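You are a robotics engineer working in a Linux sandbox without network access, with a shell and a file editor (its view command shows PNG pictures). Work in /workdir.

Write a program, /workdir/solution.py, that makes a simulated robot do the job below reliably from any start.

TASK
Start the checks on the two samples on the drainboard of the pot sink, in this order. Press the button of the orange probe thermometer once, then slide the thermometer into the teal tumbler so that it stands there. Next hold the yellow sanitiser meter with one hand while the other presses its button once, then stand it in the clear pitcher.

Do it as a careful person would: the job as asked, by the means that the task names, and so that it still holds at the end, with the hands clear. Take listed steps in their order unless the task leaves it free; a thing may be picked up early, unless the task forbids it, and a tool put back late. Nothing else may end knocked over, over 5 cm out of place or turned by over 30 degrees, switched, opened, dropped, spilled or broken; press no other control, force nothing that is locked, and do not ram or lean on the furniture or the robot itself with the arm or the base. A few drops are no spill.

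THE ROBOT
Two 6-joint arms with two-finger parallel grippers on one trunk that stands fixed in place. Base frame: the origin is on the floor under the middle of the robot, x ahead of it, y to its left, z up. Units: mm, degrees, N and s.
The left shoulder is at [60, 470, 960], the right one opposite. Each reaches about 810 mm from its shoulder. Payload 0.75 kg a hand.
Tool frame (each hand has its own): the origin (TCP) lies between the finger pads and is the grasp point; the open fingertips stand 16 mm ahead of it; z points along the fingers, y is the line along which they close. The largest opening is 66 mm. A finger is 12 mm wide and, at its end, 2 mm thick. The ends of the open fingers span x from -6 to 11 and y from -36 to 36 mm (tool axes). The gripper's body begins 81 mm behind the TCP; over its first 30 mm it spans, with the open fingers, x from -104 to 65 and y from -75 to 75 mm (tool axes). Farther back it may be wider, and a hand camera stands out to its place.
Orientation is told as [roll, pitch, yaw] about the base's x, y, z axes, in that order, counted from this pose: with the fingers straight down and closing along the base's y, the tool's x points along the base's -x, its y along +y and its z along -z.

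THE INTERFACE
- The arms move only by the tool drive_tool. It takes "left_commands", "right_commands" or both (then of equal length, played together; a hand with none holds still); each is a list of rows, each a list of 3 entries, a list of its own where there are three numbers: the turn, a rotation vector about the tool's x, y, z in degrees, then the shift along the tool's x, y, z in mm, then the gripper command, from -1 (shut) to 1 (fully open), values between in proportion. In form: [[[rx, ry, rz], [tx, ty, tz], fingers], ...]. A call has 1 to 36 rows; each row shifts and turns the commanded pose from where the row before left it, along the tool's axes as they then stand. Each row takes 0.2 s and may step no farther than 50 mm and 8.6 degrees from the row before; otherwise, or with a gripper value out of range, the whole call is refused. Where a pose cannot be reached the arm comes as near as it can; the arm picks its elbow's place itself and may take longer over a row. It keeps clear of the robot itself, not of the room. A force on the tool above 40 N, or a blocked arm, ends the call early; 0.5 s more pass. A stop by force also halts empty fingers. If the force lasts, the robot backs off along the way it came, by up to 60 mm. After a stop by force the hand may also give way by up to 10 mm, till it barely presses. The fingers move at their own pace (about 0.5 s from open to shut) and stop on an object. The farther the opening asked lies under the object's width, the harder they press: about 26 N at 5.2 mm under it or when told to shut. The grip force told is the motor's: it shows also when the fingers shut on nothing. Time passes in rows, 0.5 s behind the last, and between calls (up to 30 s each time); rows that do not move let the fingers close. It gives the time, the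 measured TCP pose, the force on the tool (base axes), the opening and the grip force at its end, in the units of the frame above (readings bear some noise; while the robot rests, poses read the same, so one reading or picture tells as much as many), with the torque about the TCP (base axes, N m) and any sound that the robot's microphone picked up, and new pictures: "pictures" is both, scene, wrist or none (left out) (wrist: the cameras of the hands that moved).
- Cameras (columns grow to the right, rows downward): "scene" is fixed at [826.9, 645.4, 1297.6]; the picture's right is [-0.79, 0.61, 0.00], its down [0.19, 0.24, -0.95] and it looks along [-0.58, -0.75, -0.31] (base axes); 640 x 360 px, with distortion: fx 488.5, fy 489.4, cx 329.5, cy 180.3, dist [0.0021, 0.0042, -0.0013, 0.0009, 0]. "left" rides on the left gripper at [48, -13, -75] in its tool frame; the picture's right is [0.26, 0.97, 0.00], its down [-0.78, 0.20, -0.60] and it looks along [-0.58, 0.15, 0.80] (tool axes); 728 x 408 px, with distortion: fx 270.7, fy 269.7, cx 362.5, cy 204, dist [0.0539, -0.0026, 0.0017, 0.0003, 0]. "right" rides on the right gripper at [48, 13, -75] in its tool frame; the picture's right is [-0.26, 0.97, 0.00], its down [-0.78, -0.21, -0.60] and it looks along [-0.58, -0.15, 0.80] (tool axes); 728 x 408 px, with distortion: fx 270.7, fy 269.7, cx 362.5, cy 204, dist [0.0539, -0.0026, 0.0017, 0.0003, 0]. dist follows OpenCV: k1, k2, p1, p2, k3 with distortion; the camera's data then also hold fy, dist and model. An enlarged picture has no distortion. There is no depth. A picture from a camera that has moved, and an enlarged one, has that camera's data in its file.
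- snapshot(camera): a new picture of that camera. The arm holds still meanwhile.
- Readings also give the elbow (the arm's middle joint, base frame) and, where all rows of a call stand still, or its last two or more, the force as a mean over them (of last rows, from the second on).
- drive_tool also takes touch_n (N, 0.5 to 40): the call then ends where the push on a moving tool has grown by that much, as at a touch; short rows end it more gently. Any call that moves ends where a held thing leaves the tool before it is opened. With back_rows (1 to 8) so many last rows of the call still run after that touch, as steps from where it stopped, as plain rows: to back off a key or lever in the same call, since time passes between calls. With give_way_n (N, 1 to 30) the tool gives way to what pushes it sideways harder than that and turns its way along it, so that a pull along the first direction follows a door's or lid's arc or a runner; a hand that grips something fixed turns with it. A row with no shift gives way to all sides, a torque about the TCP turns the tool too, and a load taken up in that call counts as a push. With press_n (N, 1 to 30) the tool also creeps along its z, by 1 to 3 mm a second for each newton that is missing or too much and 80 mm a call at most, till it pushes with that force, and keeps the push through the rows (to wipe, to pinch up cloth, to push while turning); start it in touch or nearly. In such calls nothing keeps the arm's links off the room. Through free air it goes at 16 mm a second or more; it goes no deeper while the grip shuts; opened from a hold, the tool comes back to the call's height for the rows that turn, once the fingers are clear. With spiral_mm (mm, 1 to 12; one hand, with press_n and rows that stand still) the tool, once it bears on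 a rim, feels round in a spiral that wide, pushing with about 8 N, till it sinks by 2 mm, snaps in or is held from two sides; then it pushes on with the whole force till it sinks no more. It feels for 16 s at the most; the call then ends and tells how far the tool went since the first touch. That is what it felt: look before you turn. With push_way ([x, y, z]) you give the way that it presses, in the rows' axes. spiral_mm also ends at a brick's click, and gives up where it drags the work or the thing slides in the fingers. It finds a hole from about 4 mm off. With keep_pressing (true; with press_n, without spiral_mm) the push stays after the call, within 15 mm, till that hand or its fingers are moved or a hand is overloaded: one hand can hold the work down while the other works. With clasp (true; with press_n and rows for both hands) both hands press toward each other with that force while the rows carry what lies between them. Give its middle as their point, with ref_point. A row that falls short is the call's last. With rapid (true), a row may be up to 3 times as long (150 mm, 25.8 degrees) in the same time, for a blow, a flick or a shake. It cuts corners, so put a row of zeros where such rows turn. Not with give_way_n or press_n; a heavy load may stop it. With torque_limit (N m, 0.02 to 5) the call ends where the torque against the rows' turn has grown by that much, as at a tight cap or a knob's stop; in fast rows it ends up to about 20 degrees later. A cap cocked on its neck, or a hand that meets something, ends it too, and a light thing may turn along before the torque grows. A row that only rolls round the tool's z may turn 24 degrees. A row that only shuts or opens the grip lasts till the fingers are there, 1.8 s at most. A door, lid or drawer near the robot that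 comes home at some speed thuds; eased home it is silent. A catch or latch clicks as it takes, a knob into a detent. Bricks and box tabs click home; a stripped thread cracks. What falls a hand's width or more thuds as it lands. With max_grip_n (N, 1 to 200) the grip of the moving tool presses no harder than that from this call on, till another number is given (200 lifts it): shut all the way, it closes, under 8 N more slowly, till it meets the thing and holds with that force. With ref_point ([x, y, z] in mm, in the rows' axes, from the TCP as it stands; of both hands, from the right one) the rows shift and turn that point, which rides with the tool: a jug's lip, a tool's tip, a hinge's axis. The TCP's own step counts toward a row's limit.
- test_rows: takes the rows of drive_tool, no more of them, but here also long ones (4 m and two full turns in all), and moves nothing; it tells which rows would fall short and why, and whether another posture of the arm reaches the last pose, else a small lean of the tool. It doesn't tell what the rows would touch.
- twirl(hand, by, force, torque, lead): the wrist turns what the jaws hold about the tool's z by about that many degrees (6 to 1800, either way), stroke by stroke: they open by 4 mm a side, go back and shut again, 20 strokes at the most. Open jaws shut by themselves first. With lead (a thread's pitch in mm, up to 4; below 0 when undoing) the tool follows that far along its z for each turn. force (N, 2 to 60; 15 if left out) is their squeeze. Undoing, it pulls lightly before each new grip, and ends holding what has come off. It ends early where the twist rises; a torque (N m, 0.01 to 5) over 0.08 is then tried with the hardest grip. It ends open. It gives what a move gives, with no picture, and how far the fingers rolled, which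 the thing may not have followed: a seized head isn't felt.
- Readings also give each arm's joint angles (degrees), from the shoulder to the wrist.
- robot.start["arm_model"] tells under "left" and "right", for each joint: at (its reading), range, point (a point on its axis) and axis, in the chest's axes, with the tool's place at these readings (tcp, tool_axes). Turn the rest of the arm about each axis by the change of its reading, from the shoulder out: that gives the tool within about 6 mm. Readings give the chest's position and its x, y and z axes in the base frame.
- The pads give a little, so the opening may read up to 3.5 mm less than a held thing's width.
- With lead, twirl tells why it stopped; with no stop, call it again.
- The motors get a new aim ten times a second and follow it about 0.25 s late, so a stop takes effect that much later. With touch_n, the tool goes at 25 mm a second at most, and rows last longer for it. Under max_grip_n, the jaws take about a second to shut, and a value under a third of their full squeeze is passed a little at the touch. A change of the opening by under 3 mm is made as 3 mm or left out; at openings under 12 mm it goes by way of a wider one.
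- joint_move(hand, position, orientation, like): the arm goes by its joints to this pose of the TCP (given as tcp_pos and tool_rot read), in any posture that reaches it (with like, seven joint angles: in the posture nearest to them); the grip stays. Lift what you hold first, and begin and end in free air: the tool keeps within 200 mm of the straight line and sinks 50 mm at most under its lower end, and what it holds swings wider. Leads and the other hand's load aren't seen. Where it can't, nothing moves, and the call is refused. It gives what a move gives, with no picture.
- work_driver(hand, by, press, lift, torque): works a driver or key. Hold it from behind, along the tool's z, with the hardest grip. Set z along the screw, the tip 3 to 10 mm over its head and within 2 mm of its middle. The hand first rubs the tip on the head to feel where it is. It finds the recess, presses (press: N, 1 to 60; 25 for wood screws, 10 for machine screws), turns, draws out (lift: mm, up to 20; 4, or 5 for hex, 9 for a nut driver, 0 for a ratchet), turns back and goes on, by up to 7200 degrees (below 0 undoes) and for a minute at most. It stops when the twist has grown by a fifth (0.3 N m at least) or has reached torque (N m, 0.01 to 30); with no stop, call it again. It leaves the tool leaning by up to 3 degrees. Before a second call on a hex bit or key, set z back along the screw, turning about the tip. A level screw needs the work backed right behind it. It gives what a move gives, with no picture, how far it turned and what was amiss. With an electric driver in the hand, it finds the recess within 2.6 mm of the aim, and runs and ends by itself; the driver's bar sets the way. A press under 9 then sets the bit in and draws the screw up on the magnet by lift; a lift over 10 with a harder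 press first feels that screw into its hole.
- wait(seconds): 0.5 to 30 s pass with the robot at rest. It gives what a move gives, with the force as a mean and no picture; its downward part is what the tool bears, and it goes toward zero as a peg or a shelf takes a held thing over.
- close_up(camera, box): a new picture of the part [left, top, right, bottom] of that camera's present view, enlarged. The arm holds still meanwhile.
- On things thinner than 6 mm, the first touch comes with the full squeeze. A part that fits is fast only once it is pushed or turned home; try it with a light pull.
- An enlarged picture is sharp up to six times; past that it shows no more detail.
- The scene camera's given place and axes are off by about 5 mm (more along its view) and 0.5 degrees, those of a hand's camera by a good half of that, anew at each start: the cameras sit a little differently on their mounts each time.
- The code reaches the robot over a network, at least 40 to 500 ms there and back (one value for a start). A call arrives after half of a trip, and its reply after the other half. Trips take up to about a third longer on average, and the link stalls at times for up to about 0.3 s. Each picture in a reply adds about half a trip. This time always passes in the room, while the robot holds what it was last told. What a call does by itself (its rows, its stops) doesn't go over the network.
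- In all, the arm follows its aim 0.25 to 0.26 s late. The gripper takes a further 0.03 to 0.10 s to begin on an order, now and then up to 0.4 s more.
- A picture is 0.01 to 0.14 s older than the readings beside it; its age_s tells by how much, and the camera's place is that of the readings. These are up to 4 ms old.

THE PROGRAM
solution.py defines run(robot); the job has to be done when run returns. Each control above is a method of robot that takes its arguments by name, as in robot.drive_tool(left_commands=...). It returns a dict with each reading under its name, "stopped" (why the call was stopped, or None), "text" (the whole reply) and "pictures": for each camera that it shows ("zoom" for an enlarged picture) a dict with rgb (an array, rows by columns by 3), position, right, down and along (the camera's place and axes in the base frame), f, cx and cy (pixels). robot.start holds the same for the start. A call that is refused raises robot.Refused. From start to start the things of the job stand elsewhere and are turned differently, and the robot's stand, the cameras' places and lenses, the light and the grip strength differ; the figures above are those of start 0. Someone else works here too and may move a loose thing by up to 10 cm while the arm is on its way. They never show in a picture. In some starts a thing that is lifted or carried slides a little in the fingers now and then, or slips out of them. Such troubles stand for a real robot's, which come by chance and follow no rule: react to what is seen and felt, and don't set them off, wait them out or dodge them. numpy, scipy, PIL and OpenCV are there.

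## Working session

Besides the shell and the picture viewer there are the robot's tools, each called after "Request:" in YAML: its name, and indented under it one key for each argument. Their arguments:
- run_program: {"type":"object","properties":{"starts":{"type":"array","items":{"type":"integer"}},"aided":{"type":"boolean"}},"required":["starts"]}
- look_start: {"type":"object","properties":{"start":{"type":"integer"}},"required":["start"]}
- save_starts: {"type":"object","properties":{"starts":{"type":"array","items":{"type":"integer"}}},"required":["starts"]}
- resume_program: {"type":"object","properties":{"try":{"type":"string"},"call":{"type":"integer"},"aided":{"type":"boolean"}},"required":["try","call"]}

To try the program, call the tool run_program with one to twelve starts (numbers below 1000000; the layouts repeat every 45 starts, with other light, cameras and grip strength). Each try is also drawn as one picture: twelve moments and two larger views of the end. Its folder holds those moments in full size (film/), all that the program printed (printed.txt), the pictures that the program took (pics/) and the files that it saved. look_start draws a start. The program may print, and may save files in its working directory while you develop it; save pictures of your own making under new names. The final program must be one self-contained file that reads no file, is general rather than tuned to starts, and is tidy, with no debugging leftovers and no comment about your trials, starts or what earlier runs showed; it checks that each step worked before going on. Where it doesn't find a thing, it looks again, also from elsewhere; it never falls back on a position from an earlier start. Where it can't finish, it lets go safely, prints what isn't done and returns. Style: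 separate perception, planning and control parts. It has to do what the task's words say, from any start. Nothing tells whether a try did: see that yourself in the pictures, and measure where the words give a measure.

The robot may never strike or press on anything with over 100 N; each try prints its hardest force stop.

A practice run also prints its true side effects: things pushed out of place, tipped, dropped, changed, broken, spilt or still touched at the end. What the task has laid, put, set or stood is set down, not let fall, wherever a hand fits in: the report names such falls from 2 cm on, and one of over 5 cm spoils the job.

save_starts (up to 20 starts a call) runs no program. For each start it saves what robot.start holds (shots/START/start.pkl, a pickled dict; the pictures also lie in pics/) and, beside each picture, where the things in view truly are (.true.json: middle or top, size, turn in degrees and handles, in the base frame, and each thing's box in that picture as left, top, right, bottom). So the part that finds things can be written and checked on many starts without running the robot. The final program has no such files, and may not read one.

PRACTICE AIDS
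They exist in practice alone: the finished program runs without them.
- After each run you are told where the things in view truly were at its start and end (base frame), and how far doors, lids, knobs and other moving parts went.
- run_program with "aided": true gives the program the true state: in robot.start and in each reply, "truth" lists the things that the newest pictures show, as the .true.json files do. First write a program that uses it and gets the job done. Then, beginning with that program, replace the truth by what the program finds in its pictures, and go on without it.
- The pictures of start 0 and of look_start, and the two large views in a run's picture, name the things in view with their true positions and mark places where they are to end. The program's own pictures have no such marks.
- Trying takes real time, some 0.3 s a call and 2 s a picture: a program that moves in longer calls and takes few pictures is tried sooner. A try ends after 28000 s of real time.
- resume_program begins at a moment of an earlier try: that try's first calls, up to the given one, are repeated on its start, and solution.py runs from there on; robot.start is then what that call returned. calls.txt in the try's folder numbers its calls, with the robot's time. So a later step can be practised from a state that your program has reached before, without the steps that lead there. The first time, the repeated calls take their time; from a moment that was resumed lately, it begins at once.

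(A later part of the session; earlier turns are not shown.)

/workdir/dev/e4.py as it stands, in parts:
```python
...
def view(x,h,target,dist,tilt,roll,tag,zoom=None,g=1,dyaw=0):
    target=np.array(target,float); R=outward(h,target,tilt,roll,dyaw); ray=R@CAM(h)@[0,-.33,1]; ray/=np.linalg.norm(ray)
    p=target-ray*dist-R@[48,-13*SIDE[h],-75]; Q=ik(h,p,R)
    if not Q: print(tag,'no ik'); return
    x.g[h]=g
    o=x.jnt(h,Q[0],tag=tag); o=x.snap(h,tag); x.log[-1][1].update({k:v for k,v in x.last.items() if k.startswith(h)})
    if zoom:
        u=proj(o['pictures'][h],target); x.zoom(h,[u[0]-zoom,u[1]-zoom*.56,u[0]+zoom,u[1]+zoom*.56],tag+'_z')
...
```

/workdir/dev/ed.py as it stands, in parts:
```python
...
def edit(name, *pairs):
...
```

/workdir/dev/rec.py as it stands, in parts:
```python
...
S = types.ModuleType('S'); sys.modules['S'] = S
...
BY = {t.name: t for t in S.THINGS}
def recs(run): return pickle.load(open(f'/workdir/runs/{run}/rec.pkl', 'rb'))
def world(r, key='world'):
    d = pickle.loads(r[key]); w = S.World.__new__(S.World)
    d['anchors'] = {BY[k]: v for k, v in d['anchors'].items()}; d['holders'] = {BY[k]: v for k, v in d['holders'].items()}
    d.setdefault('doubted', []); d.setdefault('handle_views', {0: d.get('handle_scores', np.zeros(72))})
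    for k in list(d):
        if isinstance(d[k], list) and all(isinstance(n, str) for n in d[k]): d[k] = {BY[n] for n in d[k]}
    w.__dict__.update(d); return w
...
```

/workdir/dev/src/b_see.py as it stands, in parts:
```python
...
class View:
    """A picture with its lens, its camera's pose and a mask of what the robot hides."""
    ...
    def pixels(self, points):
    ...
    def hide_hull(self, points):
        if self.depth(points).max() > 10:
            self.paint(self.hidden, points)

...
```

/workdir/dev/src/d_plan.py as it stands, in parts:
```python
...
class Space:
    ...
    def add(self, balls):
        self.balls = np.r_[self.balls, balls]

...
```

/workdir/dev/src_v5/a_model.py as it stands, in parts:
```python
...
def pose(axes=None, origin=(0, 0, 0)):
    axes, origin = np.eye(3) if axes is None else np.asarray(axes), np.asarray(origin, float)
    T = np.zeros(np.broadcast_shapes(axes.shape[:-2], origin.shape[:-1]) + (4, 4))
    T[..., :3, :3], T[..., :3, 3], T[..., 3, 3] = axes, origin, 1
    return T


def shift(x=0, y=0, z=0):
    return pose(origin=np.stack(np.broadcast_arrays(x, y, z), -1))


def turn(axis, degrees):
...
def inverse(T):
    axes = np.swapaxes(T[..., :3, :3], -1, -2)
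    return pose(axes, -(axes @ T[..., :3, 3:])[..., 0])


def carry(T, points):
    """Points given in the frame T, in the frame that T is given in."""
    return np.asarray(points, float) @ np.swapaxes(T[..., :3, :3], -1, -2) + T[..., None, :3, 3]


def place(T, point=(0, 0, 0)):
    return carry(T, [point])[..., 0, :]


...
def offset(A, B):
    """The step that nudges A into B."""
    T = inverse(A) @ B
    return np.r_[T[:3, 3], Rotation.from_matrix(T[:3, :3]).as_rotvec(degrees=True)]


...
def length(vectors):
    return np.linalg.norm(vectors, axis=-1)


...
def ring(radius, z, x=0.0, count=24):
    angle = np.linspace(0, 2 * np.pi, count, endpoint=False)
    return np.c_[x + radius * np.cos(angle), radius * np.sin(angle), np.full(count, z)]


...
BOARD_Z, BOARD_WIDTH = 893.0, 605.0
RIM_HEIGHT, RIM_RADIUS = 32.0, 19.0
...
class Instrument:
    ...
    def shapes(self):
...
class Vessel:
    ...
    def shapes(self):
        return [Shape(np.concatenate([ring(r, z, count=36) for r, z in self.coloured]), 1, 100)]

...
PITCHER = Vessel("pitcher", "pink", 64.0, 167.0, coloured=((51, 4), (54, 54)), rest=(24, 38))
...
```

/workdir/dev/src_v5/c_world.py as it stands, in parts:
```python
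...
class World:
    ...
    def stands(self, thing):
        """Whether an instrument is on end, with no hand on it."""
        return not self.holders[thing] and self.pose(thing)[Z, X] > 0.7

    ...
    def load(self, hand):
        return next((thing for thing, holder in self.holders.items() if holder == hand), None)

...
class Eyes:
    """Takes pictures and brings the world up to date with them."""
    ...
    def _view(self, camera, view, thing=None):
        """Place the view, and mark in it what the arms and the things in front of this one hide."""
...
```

View /workdir/runs/044_start202/film.png

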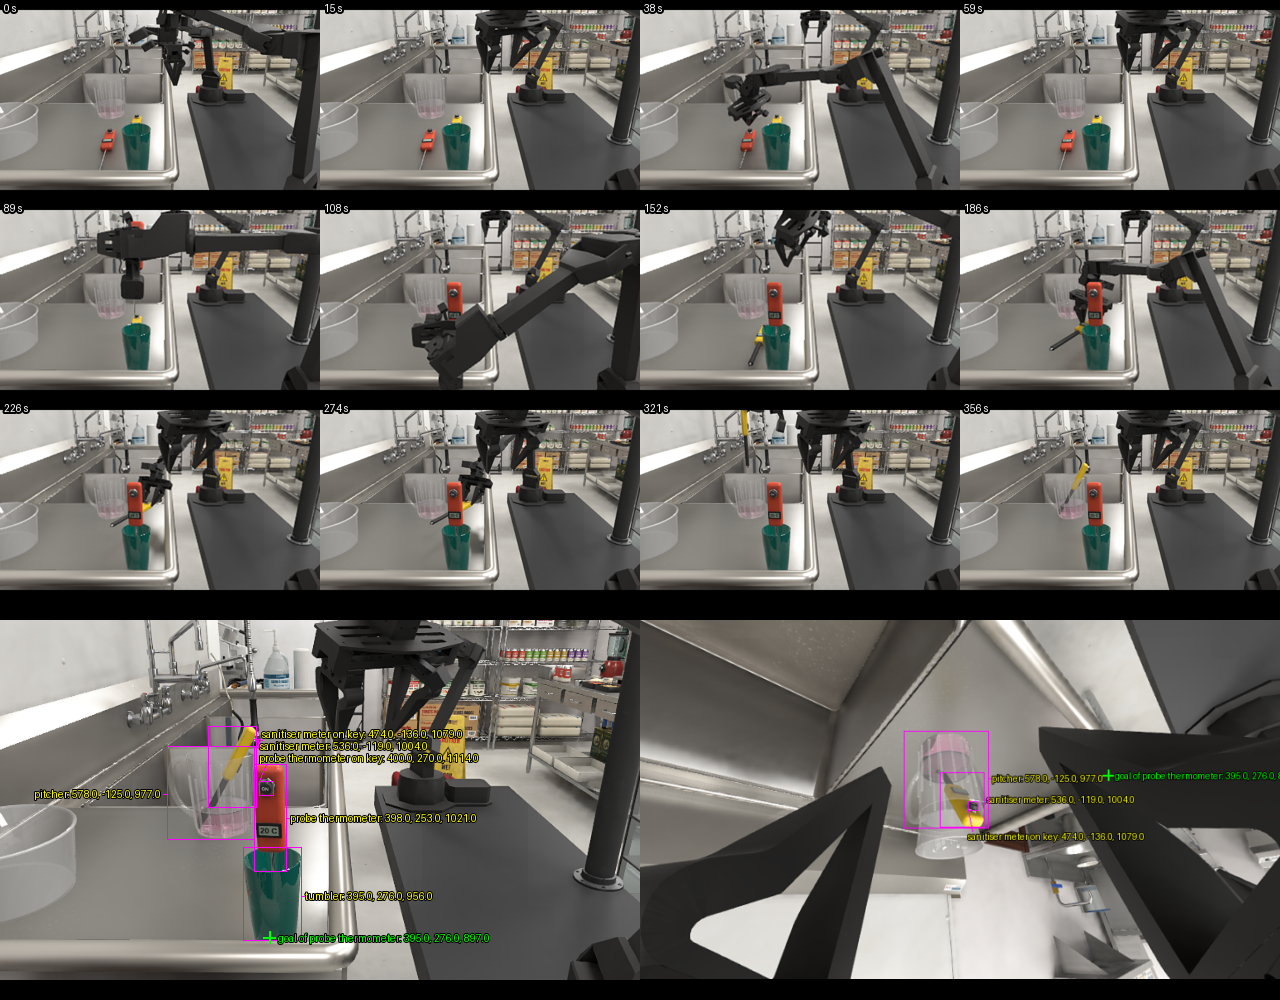

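```bash
cd /workdir/dev; awk '/stand thermometer/{f=1} /press meter/{f=0} f' ../runs/044_start202/dev.txt | grep -v "park\|next_step\|locate\|travel\|scene [mp]" | cut -c1-170 | tail -42; sed -n 210,309p src/a_model.py
```

```text
[36 69]   drive l 36 [ 494.   154.5 1031.3] q [ 35  28  56   3  83 110] F 27 w 53.8   
[37 72]   drive l 8 [502.8 128.1 998.9] q [ 37  34  52   1  82 127] F 29 w 53.8   
[38 72]   see left thermometer True  (q0.93 d[-3  0 -1  1  0  0] ok) err [ 0.8 -7.4  0. ] [ 2.  -7.1 -0. ]
[38 72]   settled 3.8 [ 3.2 -1.6  0.1 -0.   0.8  0.1]
[39 74]   drive l 7 [502.6 128.8 948. ] q [ 37  35  61   1  73 127] F 8 w 53.8   
[39 74]   settled 1.0 [ 0.6 -0.2  0.7  0.   0.3 -0.3]
[40 74]   see left thermometer True  (q0.92 d[ 0 -1  1  1 -1  0] ok) err [ 0.2 -7.4  0. ] [ 1.4 -7.  -0. ]
[40 74]   settled 1.4 [ 0.4 -0.9  1.  -0.3  0.2 -0.4]
[41 76]   drive l 5 [507.5 122.7 915.3] q [ 38  38  62   1  69 127] F 9 w 53.8   
[41 76]   settled 1.3 [ 0.4 -1.  -0.8 -0.1 -0.2 -0.3]
[42 78]   drive l 2 [507.7 122.5 913.6] q [ 38  38  62   0  69 127] F 11 w 38.7   
[43 81]   drive l 8 [506.5 123.8 951.6] q [ 38  36  57   0  75 127] F 11 w 38.7   
[44 81]   see left thermometer True  (q0.88 d[ 0  0 -1  1  0  0] ok) err [-0.4 -7.3 -1.1] [ 1.4 -7.  -1.3] held tip[10.8  0.5 -4.9] b-10 s-7 w0 A
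[45 89]   drive l 36 [ 389.1  232.6 1226.9] q [ 7 -7 99 82 80 83] F 14 w 38.7   
[46 90]   drive l 1 [ 387.9  235.3 1226.4] q [  7  -7 100  83  81  83] F 17 w 38.7   
[47 90]   see left thermometer True  (q0.87 d[0 0 0 0 0 0] ok) err [ 0.3 -6.3 -1.5] [ 1.4 -5.7 -1.5] held tip[10.8  0.5 -4.9] b-9 s-7 w0 A
[48 90]   see scene tumbler True  (q0.72 d[ 0 -2 -1  1 -1  0] ok) err [ 2.3 -4.8]
[48 90]   see scene thermometer False  err [ 0.3 -6.3 -1.5] [ 1.4 -5.7 -1.5] held tip[10.8  0.5 -4.9] b-9 s-7 w0 A
[49 90]   see left tumbler False  err [ 2.3 -4.8]
[50 93]   drive l 2 [ 388.6  235.  1217.9] q [  6  -6 100  83  82  82] F 6 w 38.7   
[50 93]   settled 1.1 [-0.7 -0.8 -0.3  0.1 -0.1 -0.1]
[51 96]   drive l 9 [ 387.4  247.1 1146.1] q [  4  -3 113  87  83  66] F 6 w 38.7   
[52 96]   see left thermometer True  (q0.88 d[0 0 0 0 0 0] ok) err [ 0.7 -5.8 -1.1] [ 1.6 -4.5 -1.3] held tip[10.8  0.5 -4.9] b-9 s-7 w0 A
[53 96]   see scene tumbler True  (q0.71 d[-4 18 24  3  0  0] NO) (q0.72 d[ 0  0 19  2 -1  0] ok) (q0.72 d[ 0  0 19  2 -1  0] ok) err [  4.  -20.5]
[53 96]   see scene thermometer True  (q0.92 d[ 0  0  3  3  1 -1] ok) err [ 0.3 -5.6 -1.2] [ 1.4 -4.2 -1.3] held tip[10.8  0.5 -4.9] b-9 s-7 w0 A
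[54 96]   see left tumbler False  err [  4.2 -20.1]
[55 100]   drive l 9 [ 390.1  242.3 1080.6] q [  5   4 120  91  84  52] F 11 w 38.7   
[56 101]   drive l 2 [ 390.   243.  1080.5] q [  5   4 120  92  85  51] F 15 w 38.7   
[57 102]   drive l 2 [ 390.2  243.3 1080.5] q [  5   4 120  92  85  51] F 18 w 38.7   
[58 103]   drive l 2 [ 390.4  243.7 1080.2] q [  5   4 120  92  85  51] F 18 w 38.7   
[59 104]   drive l 2 [ 390.9  243.8 1080.1] q [  5   4 120  92  85  52] F 18 w 38.7   
[59 104]   settled 6.3 [ 5.5 -0.7  0.   0.3  1.1 -0.4]
[59 104] let_loose left
[60 105]   drive l 2 [ 391.6  245.8 1063.1] q [  4   5 120  89  83  51] F 5 w 53.8   
[61 108]   drive l 11 [ 389.3  316.1 1068.2] q [ -8   5 121  83  94  51] F 10 w 53.8   
[62 108]   see left thermometer True  (q0.83 d[-3 -1 10 -4 -9  0] ok) err [ 0.6 -7.9 -3.7] [-0.2 -6.3 -3.6]
[63 117]   drive l 36 [ 313.   330.6 1130.9] q [  5 -16 101  36  97 -18] F 9 w 53.8   
[64 120]   drive l 14 [ 292.7  358.8 1205.2] q [ 15 -26  89  13  98 -38] F 10 w 53.8   
[65 122]   drive l 2 [ 292.   358.6 1206.4] q [ 15 -26  89  13  98 -38] F 6 w 65.6   
[66 122]   see scene tumbler True  (q0.73 d[-1  4 -4 -2 -1  0] ok) err [  3.7 -20.8]
[66 122]   see scene thermometer True  (q0.91 d[ 1  1 -1  1  0  0] ok) err [ 0.6 -7.9 -3.7] [-0.2 -6.3 -3.6]
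[67 122]   see scene thermometer True  (q0.96 d[ 1  1  1  1 -1  0] ok) err [ 0.9 -7.2 -3. ] [ 0.7 -6.3 -2.8]
# --- The things ---

# The board's frame lies in its front left corner, under the middle of its rolled rims; x runs to
# the back and y to the left. The sink begins at its right edge, and a clear tub stands at its back.
BOARD_Z, BOARD_WIDTH = 893.0, 605.0
RIM_HEIGHT, RIM_RADIUS = 32.0, 19.0
TUB_HEIGHT, TUB_RADIUS = 108.0, 115.0

# An instrument's frame lies in the middle of its body: x runs from the probe to the button's
# end, z out of the face with the button and the display.
BODY = np.array([60.0, 19.0, 11.0])
KEY_TOP = (35.0, 0.0, 23.0)
DISPLAY_X = -25.0

# A vessel's frame lies in the middle of its foot, z up; the pitcher's handle is on its x.
VESSEL_FLOOR = 4.0
HANDLE = np.array([(65, 0, 152), (90, 0, 153), (103, 0, 146), (112, 0, 132), (116, 0, 112),
                   (115, 0, 90), (110, 0, 67), (100, 0, 49), (86, 0, 35), (64, 0, 28)], float)
HANDLE_RADIUS = 7.5
SPOUT = (-70.0, 0.0, 165.0)


@dataclass(frozen=True)
class Shape:
    """A convex part. colour is 1 where it has the thing's colour, -1 where it is a patch
    without that colour, and 0 where it only hides other outlines."""
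    points: np.ndarray
    colour: int
    samples: int


@dataclass(frozen=True)
class Instrument:
    name: str
    colour: str
    tip_x: float
    probe_radius: float

    @cached_property
    def shapes(self):
        a, b = np.radians(grid(range(0, 91, 18), range(0, 91, 18)))
        corner = BODY - (8, 8, 8.3) + 8 * np.c_[np.cos(a) * np.cos(b), np.sin(a) * np.cos(b), np.sin(b)]
        body = np.concatenate([corner * signs for signs in product((-1, 1), repeat=3)])
        x, top = KEY_TOP[X], KEY_TOP[Z]
        bezel = np.r_[ring(10.4, 11, x), ring(10.4, 15.2, x)]
        key = np.r_[ring(7.7, 12, x), ring(7.7, top - 1.8, x), ring(6.2, top - 0.3, x)]
        display = np.c_[tuple(grid((DISPLAY_X - 10.3, DISPLAY_X + 10.3), (-17, 17), (10.5, 12.4)))]
        radius = self.probe_radius + 1
        probe = np.r_[ring(radius, -BODY[X] + 1), ring(radius, self.tip_x)][:, ::-1]
        return [Shape(body, 1, 120), Shape(bezel, -1, 30), Shape(key, -1, 24),
                Shape(display, -1, 40), Shape(probe, 0, 0)]

    @cached_property
    def balls(self):
        body = [(x, y, 0, 13) for x in (-49, -25, 0, 25, 49) for y in (-8, 8)]
        radius = self.probe_radius + 1
        probe = [(x, 0, 0, radius) for x in np.linspace(self.tip_x + radius, -70, 7)]
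        return np.array(body + probe + [(KEY_TOP[X], 0, 15, 9)], float)

    @cached_property
    def footprint(self):
        return np.array([(self.tip_x, 0, 0)] + [BODY * (x, y, 0) for x in (-1, 1) for y in (-1, 1)])

    def lying(self, roll):
        """Its pose when it lies on a level top, turned about its x by roll."""
        face = turn(X, roll)
        return shift(z=-np.min([carry(face, s.points)[..., Z].min(-1) for s in self.shapes], 0)) @ face

    def standing(self, facing, tip_out, tip_height, lean):
        """Its pose with the probe down. The tip lies tip_out toward facing, and it leans back."""
        return turn(Z, facing) @ shift(tip_out, 0, tip_height) @ turn(Y, -90 - lean) @ shift(-self.tip_x)


@dataclass(frozen=True)
class Vessel:
    """coloured gives the coloured part's (radius, z) at both ends. rest tells how far off the
    middle an instrument is let go: at its tip, and the other way at the rim."""
    name: str
    colour: str
    radius: float
    height: float
    coloured: tuple
    rest: tuple

    @cached_property
    def shapes(self):
        return [Shape(np.concatenate([ring(r, z, count=36) for r, z in self.coloured]), 1, 100)]

    @cached_property
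    def footprint(self):
        return ring(self.coloured[0][0], 0, count=8)


THERMOMETER = Instrument("thermometer", "orange", tip_x=-175.0, probe_radius=2.0)
METER = Instrument("meter", "yellow", tip_x=-183.0, probe_radius=6.5)
TUMBLER = Vessel("tumbler", "teal", 38.0, 125.0, coloured=((28.5, 1), (38, 125)), rest=(14, 10))
PITCHER = Vessel("pitcher", "pink", 64.0, 167.0, coloured=((51, 4), (54, 54)), rest=(24, 38))
THINGS = (TUMBLER, THERMOMETER, METER, PITCHER)
```

```bash
cd /workdir/dev; cat show.py | head -30; python3 show.py 044_start202 48 53 66; grep "tumbler" ../runs/044_start202/dev.txt | cut -c1-150 | head -20
```

```text
"""show.py RUN N... : recorded pictures with the model's outline (after the fit) -> dev/m.png"""
from rec import *
import cv2
run, ns = sys.argv[1], [int(a) for a in sys.argv[2:]]
R = recs(run); ims = []
for n in ns:
    rs = [r for r in R if r['n'] == n]; r = rs[-1]; i = R.index(r)
    w = world(r, 'after'); v = S.View(r['pic'], w.camera(r['cam'])); im = r['pic']['rgb'].copy()
    for th in w.anchors:
        for sh in th.shapes:
            P = S.carry(w.pose(th), sh.points)
            if v.depth(P).min() > 5: cv2.polylines(im, [cv2.convexHull(v.pixels(P).clip(-3000, 3000).astype(np.int32))], True, (0, 255, 0), 1)
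    cv2.putText(im, f"{n} {r['cam']} {r['found']}", (5, 20), 0, 0.6, (0, 0, 255), 2)
    ims.append(cv2.resize(im, (728, 408)))
while len(ims) % 2: ims.append(np.zeros_like(ims[0]))
cv2.imwrite('/workdir/dev/m.png', np.vstack([np.hstack(ims[i:i + 2]) for i in range(0, len(ims), 2)])[..., ::-1])
[3 3]   see scene tumbler True  (q0.73 d[ 0  0 -9  0 -1  0] ok) (q0.73 d[ 0  0 -9  0 -1  0] ok) err [-3.9 -6.9]
[6 14]   see scene tumbler True  (q0.72 d[ 1 -4 -3  0 -1  0] ok) err [ -2.8 -13.1]
[7 14]   see scene tumbler True  (q0.66 d[ 0 -3 -4  0  0  0] ok) err [ -3. -13.]
[11 14]   see left tumbler True  (q0.87 d[ 5 28 -2  2 -2  0] ok) err [ -2.8 -13.7]
[12 14]   see right tumbler False  err [ -0.1 -12.7]
[13 14]   see scene tumbler True  (q0.71 d[ 0  0  0  1 -1  0] ok) err [ 2.6 -6.1]
[14 14]   see scene tumbler True  (q0.71 d[ 0  1  0  1 -1  0] ok) err [ 2.8 -6.3]
[34 58]   see scene tumbler True  (q0.72 d[ 0  0  0  1 -1  0] ok) err [ 3.6 -5.2]
[34 58] stand thermometer tumbler
[48 90]   see scene tumbler True  (q0.72 d[ 0 -2 -1  1 -1  0] ok) err [ 2.3 -4.8]
[49 90]   see left tumbler False  err [ 2.3 -4.8]
[53 96]   see scene tumbler True  (q0.71 d[-4 18 24  3  0  0] NO) (q0.72 d[ 0  0 19  2 -1  0] ok) (q0.72 d[ 0  0 19  2 -1  0] ok) err [  4.  -20.5]
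[54 96]   see left tumbler False  err [  4.2 -20.1]
[66 122]   see scene tumbler True  (q0.73 d[-1  4 -4 -2 -1  0] ok) err [  3.7 -20.8]
[75 157]   see scene tumbler True  (q0.72 d[-2 11 -2 -1 -1  0] ok) err [  3.5 -20.6]
[88 186]   see scene tumbler True  (q0.69 d[-2 11 -1 -1 -1  0] ok) err [  3.4 -20.3]
[126 274]   see scene tumbler True  (q0.72 d[-1  3 -4 -2 -1  0] ok) err [  3.  -19.7]
[130 284]   see scene tumbler True  (q0.73 d[-2 10 -2  0 -1  0] ok) err [  3.1 -19.8]
[161 354]   see scene tumbler True  (q0.76 d[-1  5 -3 -2 -1  0] ok) err [  3.5 -19.3]
```

View /workdir/dev/m.png

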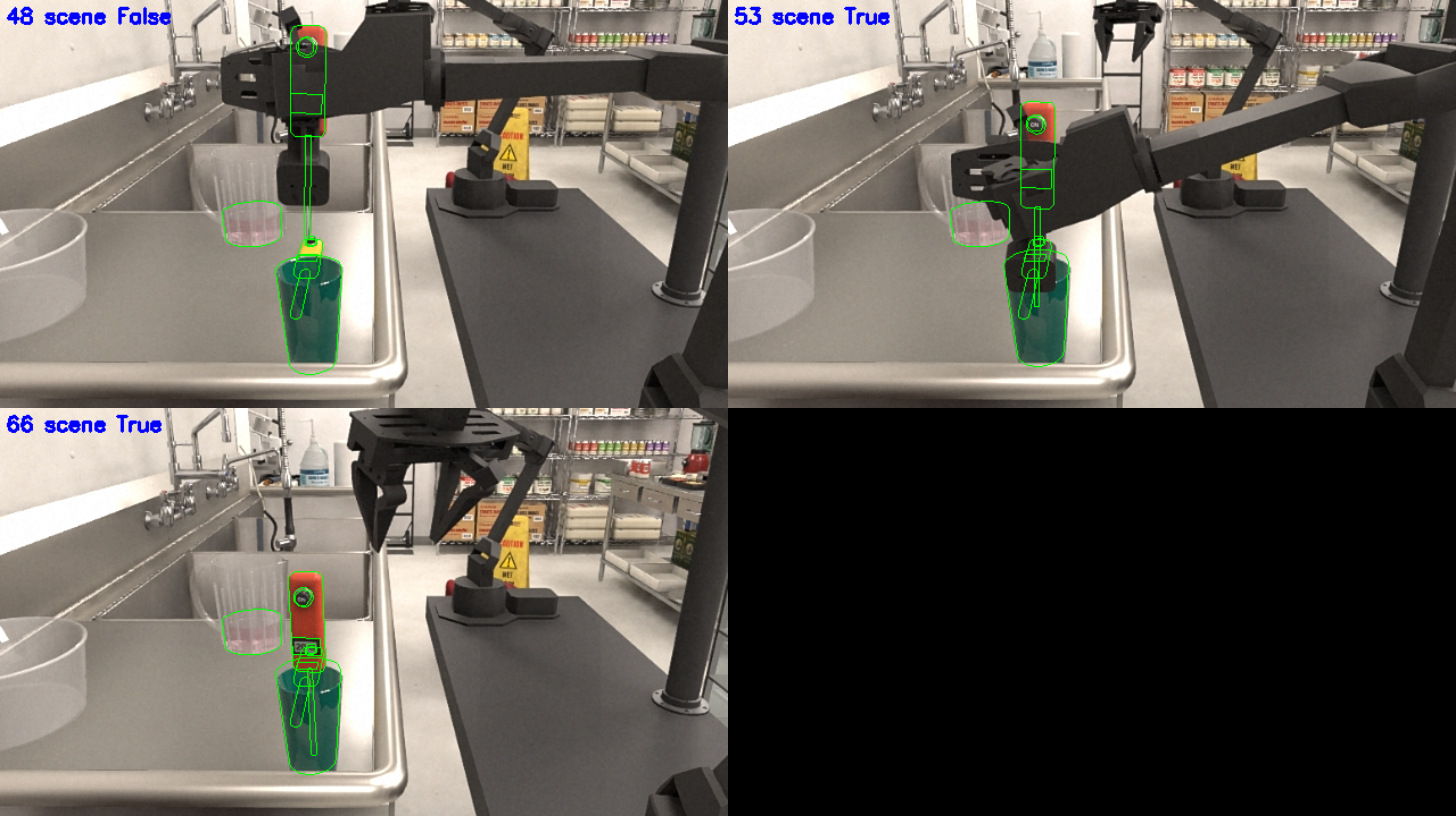

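```bash
cd /workdir/dev; cat src/b_see.py | sed -n 1,330p
```

```text
# ======================================================================================
# Perception
# ======================================================================================

SEARCH_AREA = np.array([(180.0, -620.0), (820.0, 520.0)])
HANDLE_YAWS = np.arange(0.0, 360, 5)
FIT_SPREAD = np.array([30, 30, 30, 15, 15, 15.0])
COLOUR_LEVEL = {"orange": 35.0, "yellow": 35.0, "teal": 10.0, "pink": 2.2}


class View:
    """A picture with its lens, its camera's pose and a mask of what the robot hides."""

    def __init__(self, picture, camera_pose):
        self.rgb, self.pose = picture["rgb"], camera_pose
        self.focal = np.array([picture["f"], picture.get("fy", picture["f"])])
        self.centre = np.array([picture["cx"], picture["cy"]])
        self.distortion = np.array(picture.get("dist", np.zeros(5)), float)
        self.size = np.array(self.rgb.shape[1::-1])
        self.hidden = np.zeros(self.rgb.shape[:2], np.uint8)
        self._colours = {}

    def depth(self, points):
        return (points - place(self.pose)) @ self.pose[:3, Z]

    def scale(self, point):
        """Pixels per mm at a point."""
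        return self.focal[0] / max(self.depth(point), 20.0)

    def pixels(self, points):
        local = (points - place(self.pose)) @ self.pose[:3, :3]
        plain = local[..., :2] / np.maximum(local[..., Z:], 5.0)
        x, y = np.moveaxis(plain.clip(-1.6, 1.6), -1, 0)
        k1, k2, p1, p2, _ = self.distortion
        r2 = x * x + y * y
        radial = k1 * r2 + k2 * r2 * r2
        bent = np.stack([x * radial + 2 * p1 * x * y + p2 * (r2 + 2 * x * x),
                         y * radial + 2 * p2 * x * y + p1 * (r2 + 2 * y * y)], -1)
        return (plain + bent) * self.focal + self.centre

    def rays(self, pixels):
        plain = (np.asarray(pixels, float).reshape(-1, 1, 2) - self.centre) / self.focal
        plain = cv2.undistortPoints(plain, np.eye(3), self.distortion).reshape(-1, 2)
        return np.c_[plain, np.ones(len(plain))] @ self.pose[:3, :3].T

    def on_level(self, pixels, z):
        """Where the rays through the pixels meet the height z (far off if they never do)."""
        rays, origin = self.rays(pixels), place(self.pose)
        return origin + rays * ((z - origin[Z]) / np.minimum(rays[:, Z], -1e-3))[:, None]

    def sample(self, image, pixels):
        flat = np.asarray(pixels, np.float32).reshape(-1, 2)
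        padded = np.resize(flat, (len(flat) // 1000 + 1, 1000, 2))
        values = cv2.remap(image, padded, None, cv2.INTER_LINEAR, borderMode=cv2.BORDER_REPLICATE)
        return values.ravel()[:len(flat)].reshape(np.shape(pixels)[:-1])

    def shows(self, pixels):
        framed = ((pixels > 2) & (pixels < self.size - 3)).all(-1)
        return framed & (self.sample(self.hidden, pixels) == 0)

    def paint(self, mask, points, value=1):
        corners = np.clip(self.pixels(points), -30000, 30000).astype(np.float32)
        cv2.fillConvexPoly(mask, np.round(cv2.convexHull(corners) * 8).astype(np.int32), value, shift=3)

    def hide_hull(self, points):
        if self.depth(points).max() > 10:
            self.paint(self.hidden, points)

    def hide_fingers(self, tool, opening):
        for hull in finger_hulls(opening):
            self.hide_hull(carry(tool, hull))

    def hide_balls(self, centres, radii):
        rim = ring(1, 0, count=12) @ self.pose[:3, :3].T
        for centre, radius in zip(centres, radii):
            if self.depth(centre) > radius:
                self.hide_hull(centre + rim * radius)

    def reveal(self, colour):
        """Take what has this colour, and its edges, out of the mask."""
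        self.hidden[cv2.dilate(self.colour(colour)[1], np.ones((11, 11), np.uint8)) > 0] = 0

    @cached_property
    def balanced(self):
        """The picture with its colour cast taken out; the steel around is taken as grey, and
        white stays white."""
        image = cv2.GaussianBlur(self.rgb.astype(np.float32), (0, 0), 0.8)
        some = image[::4, ::4].reshape(-1, 3)
        tint = some / (some.mean(1, keepdims=True) + 1e-3)
        greyish = (some.mean(1) > 50) & (some.max(1) < 248) & (abs(tint - 1).max(1) < 0.2)
        cast = np.median(tint[greyish], 0) if greyish.sum() > 50 else np.ones(3, np.float32)
        return np.minimum(image / cast, 255 / cast.max())

    @cached_property
    def glare(self):
        """A mask of the pixels that are too bright to keep their colour."""
        return (self.rgb[..., :2].min(2) > 245).astype(np.uint8)

    @cached_property
    def lightness(self):
        return np.log(self.balanced.max(2) + 20)

    @cached_property
    def grain(self):
        """The cosine and sine of twice the angle of the lightness' slope, faded where it is unclear."""
        down, right = np.gradient(self.lightness)
        xx, xy, yy = (cv2.GaussianBlur(a, (0, 0), 1.0) for a in (right * right, right * down, down * down))
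        return (xx - yy) / (xx + yy + 1e-5), 2 * xy / (xx + yy + 1e-5)

    def darkening(self, pixels, steps, contrast=0.15):
        """How clearly the picture grows darker in these steps across the pixels, from -1 to 1."""
        fall = self.sample(self.lightness, pixels - steps) - self.sample(self.lightness, pixels + steps)
        return np.tanh(fall / contrast)

    def lined(self, pixels, steps):
        """How clearly the edges at the pixels run across these steps, from -1 to 1."""
        angles = 2 * np.arctan2(steps[..., Y], steps[..., X])
        cosines, sines = (self.sample(image, pixels) for image in self.grain)
        return cosines * np.cos(angles) + sines * np.sin(angles)

    def clear_edge(self, pixels, steps):
        """The evidence that these steps lead out of clear plastic, which is lighter than its
        background or at least has an outline."""
        return (self.lined(pixels, steps) + self.darkening(pixels, steps, 0.04)) / 2 - 0.1

    def colour(self, name):
        """How strong a colour is at each pixel, and a mask of the pixels that have it."""
        if name not in self._colours:
            image = cv2.GaussianBlur(self.balanced, (0, 0), 1.2) if name == "pink" else self.balanced
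            r, g, b = cv2.split(image)
            if name == "orange":
                strength = r - g
                member = (strength > 0.25 * r) & (abs(g - b) < 0.6 * strength)
            elif name == "yellow":
                strength = np.minimum(r, 1.15 * g) - b
                member = (strength > 0.3 * g * (1 - self.glare)) & (r > 0.9 * g) & (g - b > r - g)
            elif name == "teal":
                strength = np.minimum(g - r, 0.3 * g)
                member = (strength > 0.15 * g) & (b > r + 0.3 * strength) & (b < g + 0.4 * strength)
            else:
                tint = 100 * np.minimum((r + b) / 2 - g, 2.5 * (b - g)) / (g + 20)
                member = (tint < 20) & (r < 1.45 * g) & (g > 45)
                strength = np.clip(tint, 0, 5) * member
            self._colours[name] = strength, (member & (strength > COLOUR_LEVEL[name])).astype(np.uint8)
        return self._colours[name]


@dataclass
class Sighting:
    """A thing's pose as one picture shows it; the covariance is in the thing's own axes."""
    pose: np.ndarray
    covariance: np.ndarray
    quality: float


def clearest(sightings, least=0.0):
    """The best of the sightings, if any is better than least."""
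    return max((s for s in sightings if s and s.quality > least), key=lambda s: s.quality, default=None)


# --- Fitting a model's outlines to the edges in a picture ---

def shows_face(view, T):
    """Whether the side of an instrument with the button is turned toward the camera."""
    return place(inverse(T), place(view.pose))[..., Z] > BODY[Z] + 5


def outline(view, thing, T):
    """Model points on the thing's colour edges, and normals that point out of the colour."""
    images = [view.pixels(carry(T, s.points)).astype(np.float32) for s in thing.shapes]
    orders = [cv2.convexHull(image, returnPoints=False).ravel() for image in images]
    hulls = [image[order] for image, order in zip(images, orders)]
    points, normals = [], []
    for index, (shape, order, hull) in enumerate(zip(thing.shapes, orders, hulls)):
        if shape.colour == 0 or (shape.colour < 0 and not shows_face(view, T)):
            continue
        sides = np.roll(hull, -1, 0) - hull
        ends = np.cumsum(length(sides) + 1e-6)
        along = np.linspace(0, ends[-1], shape.samples, endpoint=False)
        side = np.searchsorted(ends, along, side="right")
        share = (1 - (ends[side] - along) / (length(sides[side]) + 1e-6))[:, None]
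        pixels = hull[side] + share * sides[side]
        keep = np.ones(len(pixels), bool)
        for other, other_hull in enumerate(hulls):
            if other != index:
                inside = np.array([cv2.pointPolygonTest(other_hull, (float(u), float(v)), True)
                                   for u, v in pixels])
                keep &= inside > 2.5 if other == 0 else inside < -1.5
        corners = shape.points[order]
        points.append((corners[side] * (1 - share) + np.roll(corners, -1, 0)[side] * share)[keep])
        normal = sides[side][:, ::-1] * (1, -1) * shape.colour
        normals.append((normal / (length(normal)[:, None] + 1e-6))[keep])
    return np.concatenate(points), np.concatenate(normals)


def find_edges(view, image, pixels, normals, reach):
    """The place and size of the steepest fall of the image along each normal, within reach."""
    steps = np.arange(-np.ceil(reach) - 1.5, np.ceil(reach) + 1.6, 0.5)
    values = view.sample(image, pixels[:, None] + steps[:, None] * normals[:, None])
    fall, steps = values[:, :-6] - values[:, 6:], steps[3:-3]
    best = np.clip((fall * (1 - 0.3 * (steps / steps[-1]) ** 2)).argmax(1), 1, len(steps) - 2)
    before, peak, after = (fall[np.arange(len(fall)), best + k] for k in (-1, 0, 1))
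    fraction = np.clip((before - after) / np.minimum(before - 2 * peak + after, -1e-6), -2, 2) / 4
    return pixels + (steps[best] + fraction)[:, None] * normals, peak


def robust_step(misses, slopes, tolerance, prior_miss, prior_spread):
    """One reweighted least-squares step, and the information matrix that goes with it."""
    weights = 1 / (1 + (misses / tolerance) ** 2) / (3 * max(tolerance, 0.5)) ** 2
    information = slopes.T * weights @ slopes + np.diag(1 / prior_spread ** 2)
    pull = slopes.T @ (weights * misses) + prior_miss / prior_spread ** 2
    return -np.linalg.solve(information, pull), information


def overlap(view, thing, T):
    """How well the model's coloured area and the picture's agree, from 0 to 1."""
    member = view.colour(thing.colour)[1] > 0
    model = np.zeros_like(view.hidden)
    view.paint(model, carry(T, thing.shapes[0].points))
    margin = 2 * int(5 * view.scale(place(T))) + 3
    near = cv2.dilate(model, np.ones((margin, margin), np.uint8)) > 0
    if shows_face(view, T):
        for shape in thing.shapes:
            if shape.colour < 0:
                view.paint(model, carry(T, shape.points), 0)
    known = near & (member | (view.hidden + view.glare == 0))
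    return (known & member & (model > 0)).sum() / max((known & (member | (model > 0))).sum(), 1)


def fit_pose(view, thing, start, spread):
    """Refine a pose, known to within spread, on the picture's colour edges."""
    strength = view.colour(thing.colour)[0]
    T, scale = start, view.scale(place(start))
    blur = 2.0 if thing is PITCHER else 1.0
    for reach in (10, 7, 4, 3, 2, 2):
        points, normals = outline(view, thing, T)
        pixels = view.pixels(carry(T, points))
        shown = view.shows(pixels) & view.shows(pixels + 2 * normals)
        if shown.sum() < 25:
            return None
        points, normals, pixels = points[shown], normals[shown], pixels[shown]
        edges, fall = find_edges(view, strength, pixels, normals, max(3, blur * reach * scale))
        good = fall > max(0.25 * np.percentile(fall, 80), 0.2 * COLOUR_LEVEL[thing.colour])
        good &= view.shows(edges + 2 * normals)
        if good.sum() < 20:
            return None
        tolerance = blur * max(0.5, reach * scale / 5)

        def misses(step):
            return ((view.pixels(carry(nudge(T, step), points[good])) - edges[good]) * normals[good]).sum(1)

        for _ in range(2):
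            step, information = robust_step(misses(np.zeros(6)), jacobian(misses, 6), tolerance,
                                            offset(start, T), spread)
            T = nudge(T, step)
    telling = good | (view.sample(view.glare, pixels - normals) == 0)
    support = (abs(misses(np.zeros(6))) < 2.5 * tolerance).sum() / telling.sum()
    return Sighting(T, np.linalg.inv(information) + model_doubt(view, thing, T),
                    support * overlap(view, thing, T))


def model_doubt(view, thing, T):
    """The part of a fit's covariance that comes from the model and not from the pixels."""
    sight = place(inverse(T), place(view.pose))
    range_share, across, angle = {PITCHER: (0.06, 2.5, 8.0), TUMBLER: (0.02, 1.0, 2.5)}.get(
        thing, (0.008, 0.5, 1.2))
    pixel = 1 / view.scale(place(T))
    covariance = np.diag(np.repeat([np.hypot(across, pixel / 2), np.hypot(angle, pixel)], 3) ** 2)
    covariance[:3, :3] += np.outer(sight, sight) * (range_share ** 2 + (0.012 * pixel) ** 2)
    if isinstance(thing, Instrument) and abs(sight[X]) > 0.94 * length(sight):
        # Seen end-on, an instrument can swing about its near end with little change to the picture.
        lever = np.sign(sight[X]) * np.radians(BODY[X])
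        swings = 7 * np.array([(0, 0, lever, 0, 1, 0), (0, -lever, 0, 0, 0, 1)])
        covariance += swings.T @ swings
    return covariance


def fit_camera_shift(view, hand):
    """How far a hand's camera sits off its given mount, from the outline of the open fingers.
    The view's pose is that mount in the tool frame."""
    lines = finger_outlines(hand)
    share = np.linspace(0.12, 0.88, 8)[:, None, None, None]
    points = (lines[:, :-1] + share * np.diff(lines, axis=1)).reshape(-1, 3)
    ahead = (lines[:, :-1] + (share + 0.02) * np.diff(lines, axis=1)).reshape(-1, 3)
    normals = (view.pixels(ahead) - view.pixels(points))[:, ::-1] * (1, -1)
    normals /= length(normals)[:, None]
    moved = np.zeros(3)
    for reach in (24, 16, 10, 6, 3, 3):
        edges, fall = find_edges(view, -view.lightness, view.pixels(points - moved), normals, reach)
        good = fall > 0.25

        def misses(step):
            return ((view.pixels(points[good] - moved - step) - edges[good]) * normals[good]).sum(1)

        for _ in range(3):
            moved = moved + robust_step(misses(np.zeros(3)), jacobian(misses, 3), reach / 5,
                                        moved, np.full(3, 20.0))[0]
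    return moved, (abs(misses(np.zeros(3))) < 1).sum() / len(points)


# --- Searching ---

def coloured_at(view, thing, poses, points):
    """For each pose, the share of the model points that show the thing's colour; one that is
    hidden or in glare counts half."""
    pixels = view.pixels(carry(poses, points))
    framed = ((pixels > 0) & (pixels < view.size - 1)).all(-1)
    member = view.sample(view.colour(thing.colour)[1], pixels) * framed
    unknown = ~view.shows(pixels) | (view.sample(view.glare, pixels) > 0)
    return np.where((member == 0) & unknown, 0.5, member).mean(-1)


def likeness(view, thing, poses, pixels):
    """A quick score for each pose: does the model explain these coloured pixels, and no more?"""
    if isinstance(thing, Vessel):
        (low_radius, low), (high_radius, high) = thing.coloured
        levels = np.linspace(low, high, 5)
        radii = np.linspace(low_radius, high_radius, 5)
        spots = np.array([view.on_level(pixels, BOARD_Z + z)[:, :2] for z in levels])
        apart = length(spots - place(poses)[:, None, None, :2])
        explained = (apart < radii[:, None] + 3).any(1).mean(-1)
        points = np.concatenate([ring(0.8 * r, z, count=8) for r, z in zip(radii, levels)])
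        return explained + coloured_at(view, thing, poses, points)
    back = inverse(poses)
    origin = place(back, place(view.pose))[:, None]
    rays = view.rays(pixels) @ np.swapaxes(back[:, :3, :3], 1, 2) + 1e-9
    ends = np.stack([(-BODY - origin) / rays, (BODY - origin) / rays])
    explained = (ends.min(0).max(-1) < ends.max(0).min(-1)).mean(-1)
    plain = [(x, y, 9) for x in (-52, -42, -8, 4, 16, 53) for y in (-11, 0, 11)]
    patches = [(DISPLAY_X + x, y, 12) for x in (-5, 5) for y in (-9, 9)] + [KEY_TOP, (35, 0, 17)] * 2
```

```bash
cd /workdir/dev; cat > t90.py <<'E'
from rec import *
import os
out = []
for f in sorted(glob.glob('/workdir/runs/03[4-8]*/rec.pkl') + glob.glob('/workdir/runs/04[1-9]*/rec.pkl')):
    run = f.split('/')[-2]; R = recs(run); row = run
    for th, v in ((S.THERMOMETER, S.TUMBLER), (S.METER, S.PITCHER)):
        zs = []
        for r in R:
            if r['thing'] != th.name: continue
            w = world(r, 'after')
            if th in w.anchors and w.stands(th) and th not in w.doubted: zs.append(S.place(w.pose(th), (th.tip_x, 0, 0))[2] - 893)
        row += f" {th.name[:3]} " + (f"{zs[0]:.0f}/{min(zs[1:] or zs):.0f}..{max(zs[1:] or zs):.0f}" if zs else '-')
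    out.append(row)
for i in range(0, len(out), 3): print(' | '.join(o.ljust(44) for o in out[i:i + 3]))
E
python3 t90.py; cat t81.py | head -40; cat t82.py
```

```text
034_start112 the 2/2..3 met 7/7..7           | 034_start113 the 3/2..3 met -                | 034_start114 the 6/4..6 met 5/5..5          
034_start115 the 5/3..5 met 4/4..6           | 034_start116 the 5/4..5 met 7/6..7           | 034_start117 the 3/3..4 met 5/5..6          
034_start118 the 3/2..3 met 6/6..7           | 034_start119 the 4/4..5 met 8/8..8           | 034_start120 the 4/4..5 met 6/6..6          
034_start121 the 5/4..5 met 5/5..5           | 034_start123 the 6/5..6 met 6/6..6           | 035_start113 the 4/4..4 met 5/5..5          
035_start124 the 4/4..7 met 7/7..7           | 035_start135 the 5/5..5 met 8/7..8           | 035_start136 the 4/3..4 met 7/7..7          
035_start137 the 5/4..5 met 6/5..6           | 035_start138 the 4/4..4 met 6/6..7           | 035_start139 the 3/3..4 met 6/6..6          
035_start140 the 5/5..10 met 6/6..6          | 035_start141 the 4/4..4 met 6/6..6           | 035_start142 the 5/5..5 met 6/6..6          
035_start143 the 4/4..4 met 6/6..6           | 035_start144 the 4/4..6 met 5/5..5           | 036_start145 the 4/3..5 met 1/1..5          
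036_start146 the 3/3..3 met 9/6..9           | 036_start147 the 6/5..6 met 6/6..6           | 036_start148 the 4/4..5 met 5/5..6          
036_start149 the 3/3..4 met 6/6..7           | 036_start150 the 3/3..3 met -                | 037_start150 the 3/3..4 met 5/5..6          
037_start151 the 3/3..4 met 5/5..5           | 037_start152 the 5/5..5 met 5/5..6           | 037_start153 the - met -                    
037_start154 the 5/5..8 met 6/5..6           | 037_start155 the 3/3..3 met 6/6..6           | 037_start156 the 4/4..8 met 8/6..8          
037_start157 the 4/4..13 met 7/7..7          | 037_start158 the 3/3..7 met 5/5..6           | 037_start159 the 3/3..13 met 6/6..6         
037_start160 the 4/4..5 met 5/5..6           | 037_start161 the 3/3..4 met 7/6..6           | 038_start153 the 4/4..4 met 3/3..6          
038_start162 the 6/5..6 met 7/7..7           | 038_start163 the 4/4..4 met 8/7..8           | 038_start164 the 3/3..6 met 7/7..8          
038_start165 the 4/4..6 met 7/7..8           | 038_start166 the 3/3..4 met 4/4..6           | 038_start167 the 2/2..3 met 6/6..7          
038_start168 the 4/3..4 met 7/6..7           | 038_start169 the 4/4..8 met 6/6..6           | 038_start180 the 4/4..5 met 6/6..7          
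038_start181 the 4/4..4 met 5/5..6           | 038_start182 the 4/4..5 met 6/6..6           | 041_start153 the 3/3..3 met 6/6..6          
042_start153 the - met -                     | 043_start183 the 4/3..4 met 4/4..4           | 043_start184 the 4/4..4 met 5/5..6          
043_start185 the 5/5..5 met 5/5..5           | 043_start186 the 4/4..5 met 7/7..7           | 043_start187 the 5/3..5 met 6/6..6          
043_start188 the 4/4..6 met 6/5..6           | 043_start189 the 5/4..5 met 5/5..5           | 043_start190 the 3/3..4 met 4/4..5          
043_start191 the 6/5..6 met 7/7..8           | 043_start192 the 5/5..11 met 4/4..4          | 043_start193 the 5/5..5 met 6/6..6          
043_start194 the 4/4..6 met 7/7..7           | 044_start195 the 5/4..5 met 6/6..7           | 044_start196 the 5/5..5 met 4/4..5          
044_start197 the 4/4..5 met 6/6..6           | 044_start198 the 4/4..10 met 5/5..6          | 044_start199 the 4/3..4 met 6/6..7          
044_start200 the 2/2..4 met 6/10..10         | 044_start201 the 5/5..5 met 7/6..7           | 044_start202 the 7/7..8 met 5/5..6          
044_start204 the 4/4..4 met 7/7..8           | 044_start205 the 5/4..5 met 6/6..7           | 044_start206 the 4/4..4 met 8/7..8          
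"""refit all recorded instrument views with the current sources; save qualities"""
from rec import *
from S import *
import os
from multiprocessing import Pool
def one(run):
    out = {}
    for i, r in enumerate(recs(run)):
        th = BY[r['thing']]; w = world(r)
        if th not in w.anchors: continue
        if r['cam'] == 'scene' and r['pic'].get('dist') is None: continue
        if not isinstance(th, Instrument) and i % 3: continue
        e = Eyes(None, w); v = View(r['pic'], np.eye(4)); e._view(r['cam'], v, th)
        spread = FIT_SPREAD * ((1, 1, 1, 0.4, 0.4, 0.05) if isinstance(th, Vessel) else 1)
        s = best_fit(v, th, w.guesses(r['cam'], th, 300), spread)
        out[run, r['n'], r['cam'], th.name] = (s.quality, s.pose) if s else (0, None)
    return out
if __name__ == '__main__':
    runs = sorted(d.split('/')[-2] for d in glob.glob('/workdir/runs/03[2-9]*/rec.pkl'))
    res = {}
    for o in Pool(2).imap_unordered(one, runs): res.update(o)
    pickle.dump(res, open(sys.argv[1], 'wb')); print(len(res))
from rec import *
A, B = (pickle.load(open(f, 'rb')) for f in sys.argv[1:3])
for th in BY:
    for scene in (0, 1):
        ks = [k for k in A if k in B and k[3] == th and (k[2] == 'scene') == scene]; a, b = (np.array([D[k][0] for k in ks]) for D in (A, B))
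        both = [k for k in ks if A[k][0] and B[k][0]]; d = np.array([S.length(S.offset(A[k][1], B[k][1])[:3]) for k in both])
        print(th, 'scene' if scene else 'hand', len(ks), 'miss', (a == 0).sum(), (b == 0).sum(), 'weak', ((a > 0) & (a < .6)).sum(), ((b > 0) & (b < .6)).sum(), 'mean %.3f %.3f' % (a.mean(), b.mean()), 'd', np.percentile(d, [50, 99, 100]))
print('lost', [(k, round(A[k][0], 2)) for k in A if k in B and A[k][0] and not B[k][0]])
print('won', [(k[0][4:], k[1], k[2][0], k[3][:3], round(float(B[k][0]), 2)) for k in A if k in B and B[k][0] and not A[k][0]])
print('still', [(k[0][9:], k[1], k[2][0], k[3][:3]) for k in A if k in B and not B[k][0] and k[2] != 'scene' and k[3] in ('meter', 'thermometer') and k[1] > 15])
```

```bash
cd /workdir/dev; sed -i "s#runs/03\[2-9\]\*/rec.pkl'))#runs/03[5-8]*/rec.pkl') + glob.glob('/workdir/runs/04[3-9]*/rec.pkl'))#; s/if not isinstance(th, Instrument) and i % 3: continue/if (isinstance(th, Instrument) or r['cam'] != 'scene') and i % 6: continue/" t81.py; time python3 t81.py /tmp/fa.pkl
cat > /tmp/e.py <<'E'
from ed import edit
edit('c_world', '''        """Place the view, and mark in it what the arms and the things in front of this one hide."""
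''', '''        """Place the view, and mark in it what the arms, the board's rims and the things in front
        of this one hide."""
''', '''        for other in world.anchors.keys() - {thing, PITCHER}:
''', '''        if thing in world.flat:
            view.hide_rims(world.board)
        for other in world.anchors.keys() - {thing, PITCHER}:
''', '''        if not sighting:
            return False
        trial = deepcopy(world)
''', '''        if not sighting:
            return False
        if not missing and isinstance(thing, Vessel) and length(offset(world.pose(thing), sighting.pose)[:2]) < 25:
            return False  # So small a shift may well come from a poor view.
        trial = deepcopy(world)
''')
edit('b_see', '''    def reveal(self, colour):
''', '''    def hide_rims(self, board):
        """Hide those of the board's rims that the camera looks over from outside."""
        x, y, _ = place(inverse(board), place(self.pose))
        tube = np.concatenate([ring(RIM_RADIUS + 4, z) for z in (0, BOARD_WIDTH)])
        for outside, yaw in ((x < 0, -90), (y > 0, 0)):
            if outside:
                self.hide_hull(carry(board @ shift(z=RIM_HEIGHT) @ turn(Z, yaw) @ turn(Y, 90), tube))

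    def reveal(self, colour):
''')
edit('a_model', 'rest=(14, 10)', 'rest=(15, 3)')
E
PYTHONPATH=. python3 /tmp/e.py; grep -n "^def ring" -A5 src/a_model.py; time python3 t81.py /tmp/fb.pkl; python3 t82.py /tmp/fa.pkl /tmp/fb.pkl | cut -c1-900 | grep -v ^still
```

```text
2158
97:def ring(radius, z, x=0.0, count=24):
98-    angle = np.linspace(0, 2 * np.pi, count, endpoint=False)
99-    return np.c_[x + radius * np.cos(angle), radius * np.sin(angle), np.full(count, z)]
100-
101-
102-def resample(line, count):
2158
tumbler hand 125 miss 5 5 weak 4 4 mean 0.813 0.826 d [0.  1.6 5.7]
tumbler scene 702 miss 41 41 weak 10 10 mean 0.784 0.804 d [ 0.  10.7 40.6]
thermometer hand 110 miss 7 7 weak 0 0 mean 0.819 0.819 d [0. 0. 0.]
thermometer scene 68 miss 6 6 weak 0 0 mean 0.813 0.815 d [ 0.   5.6 14.3]
meter hand 261 miss 39 39 weak 12 12 mean 0.713 0.713 d [0.  0.  0.3]
meter scene 164 miss 12 12 weak 8 8 mean 0.710 0.710 d [0. 0. 0.]
pitcher hand 29 miss 4 4 weak 0 0 mean 0.784 0.784 d [0. 0. 0.]
pitcher scene 699 miss 35 39 weak 85 78 mean 0.724 0.721 d [ 0.   6.5 19.5]
lost [(('038_start162', 159, 'scene', 'pitcher'), np.float64(0.82)), (('044_start201', 130, 'scene', 'pitcher'), np.float64(0.79)), (('044_start201', 164, 'scene', 'pitcher'), np.float64(0.68)), (('044_start201', 168, 'scene', 'pitcher'), np.float64(0.74))]
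won []
real	1m26.156s
user	2m43.277s
sys	0m4.847s

real	1m34.655s
user	3m0.076s
sys	0m4.630s
```

```bash
cd /workdir/dev; cat > t91.py <<'E'
from rec import *
from S import *
import cv2
A, B = (pickle.load(open(f, 'rb')) for f in ('/tmp/fa.pkl', '/tmp/fb.pkl'))
big = sorted(((length(offset(A[k][1], B[k][1])[:3]), k) for k in A if A[k][0] and B[k][0]), reverse=True)
seen, keys = set(), [('044_start201', 130, 'scene', 'pitcher'), ('038_start162', 159, 'scene', 'pitcher'), ('044_start202', 53, 'scene', 'tumbler')]
for d, k in big:
    if (k[0], k[3]) not in seen and len(keys) < 12 and k not in keys: seen.add((k[0], k[3])); keys.append(k)
ims = []
for k in keys:
    r = [r for r in recs(k[0]) if r['n'] == k[1] and r['thing'] == k[3]][0]; w = world(r); th = BY[k[3]]
    v = View(r['pic'], np.eye(4)); Eyes(None, w)._view(k[2], v, th); im = r['pic']['rgb'].copy(); im[v.hidden > 0] = im[v.hidden > 0] * 0.7 + (0, 0, 70)
    c = v.pixels(place(w.pose(th), (0, 0, 40))).astype(int); z = 3; im = cv2.resize(im, None, fx=z, fy=z)
    for D, col in ((A, (255, 0, 0)), (B, (0, 255, 0))):
        if D[k][0]: cv2.polylines(im, [cv2.convexHull(((v.pixels(carry(D[k][1], th.shapes[0].points)) + .5) * z).astype(np.int32))], True, col, 1)
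    im = cv2.copyMakeBorder(im, 200, 200, 200, 200, 0)[c[1] * z:c[1] * z + 400, c[0] * z + 40:c[0] * z + 360].copy()
    cv2.putText(im, f"{k[0][9:]} {k[1]} {A[k][0]:.2f} {B[k][0]:.2f}", (5, 20), 0, 0.6, (255, 255, 0), 2); ims.append(im)
cv2.imwrite('m.png', np.vstack([np.hstack(ims[i:i + 4]) for i in range(0, 12, 4)])[..., ::-1])
E
python3 t91.py
```

```text
(no output)
```

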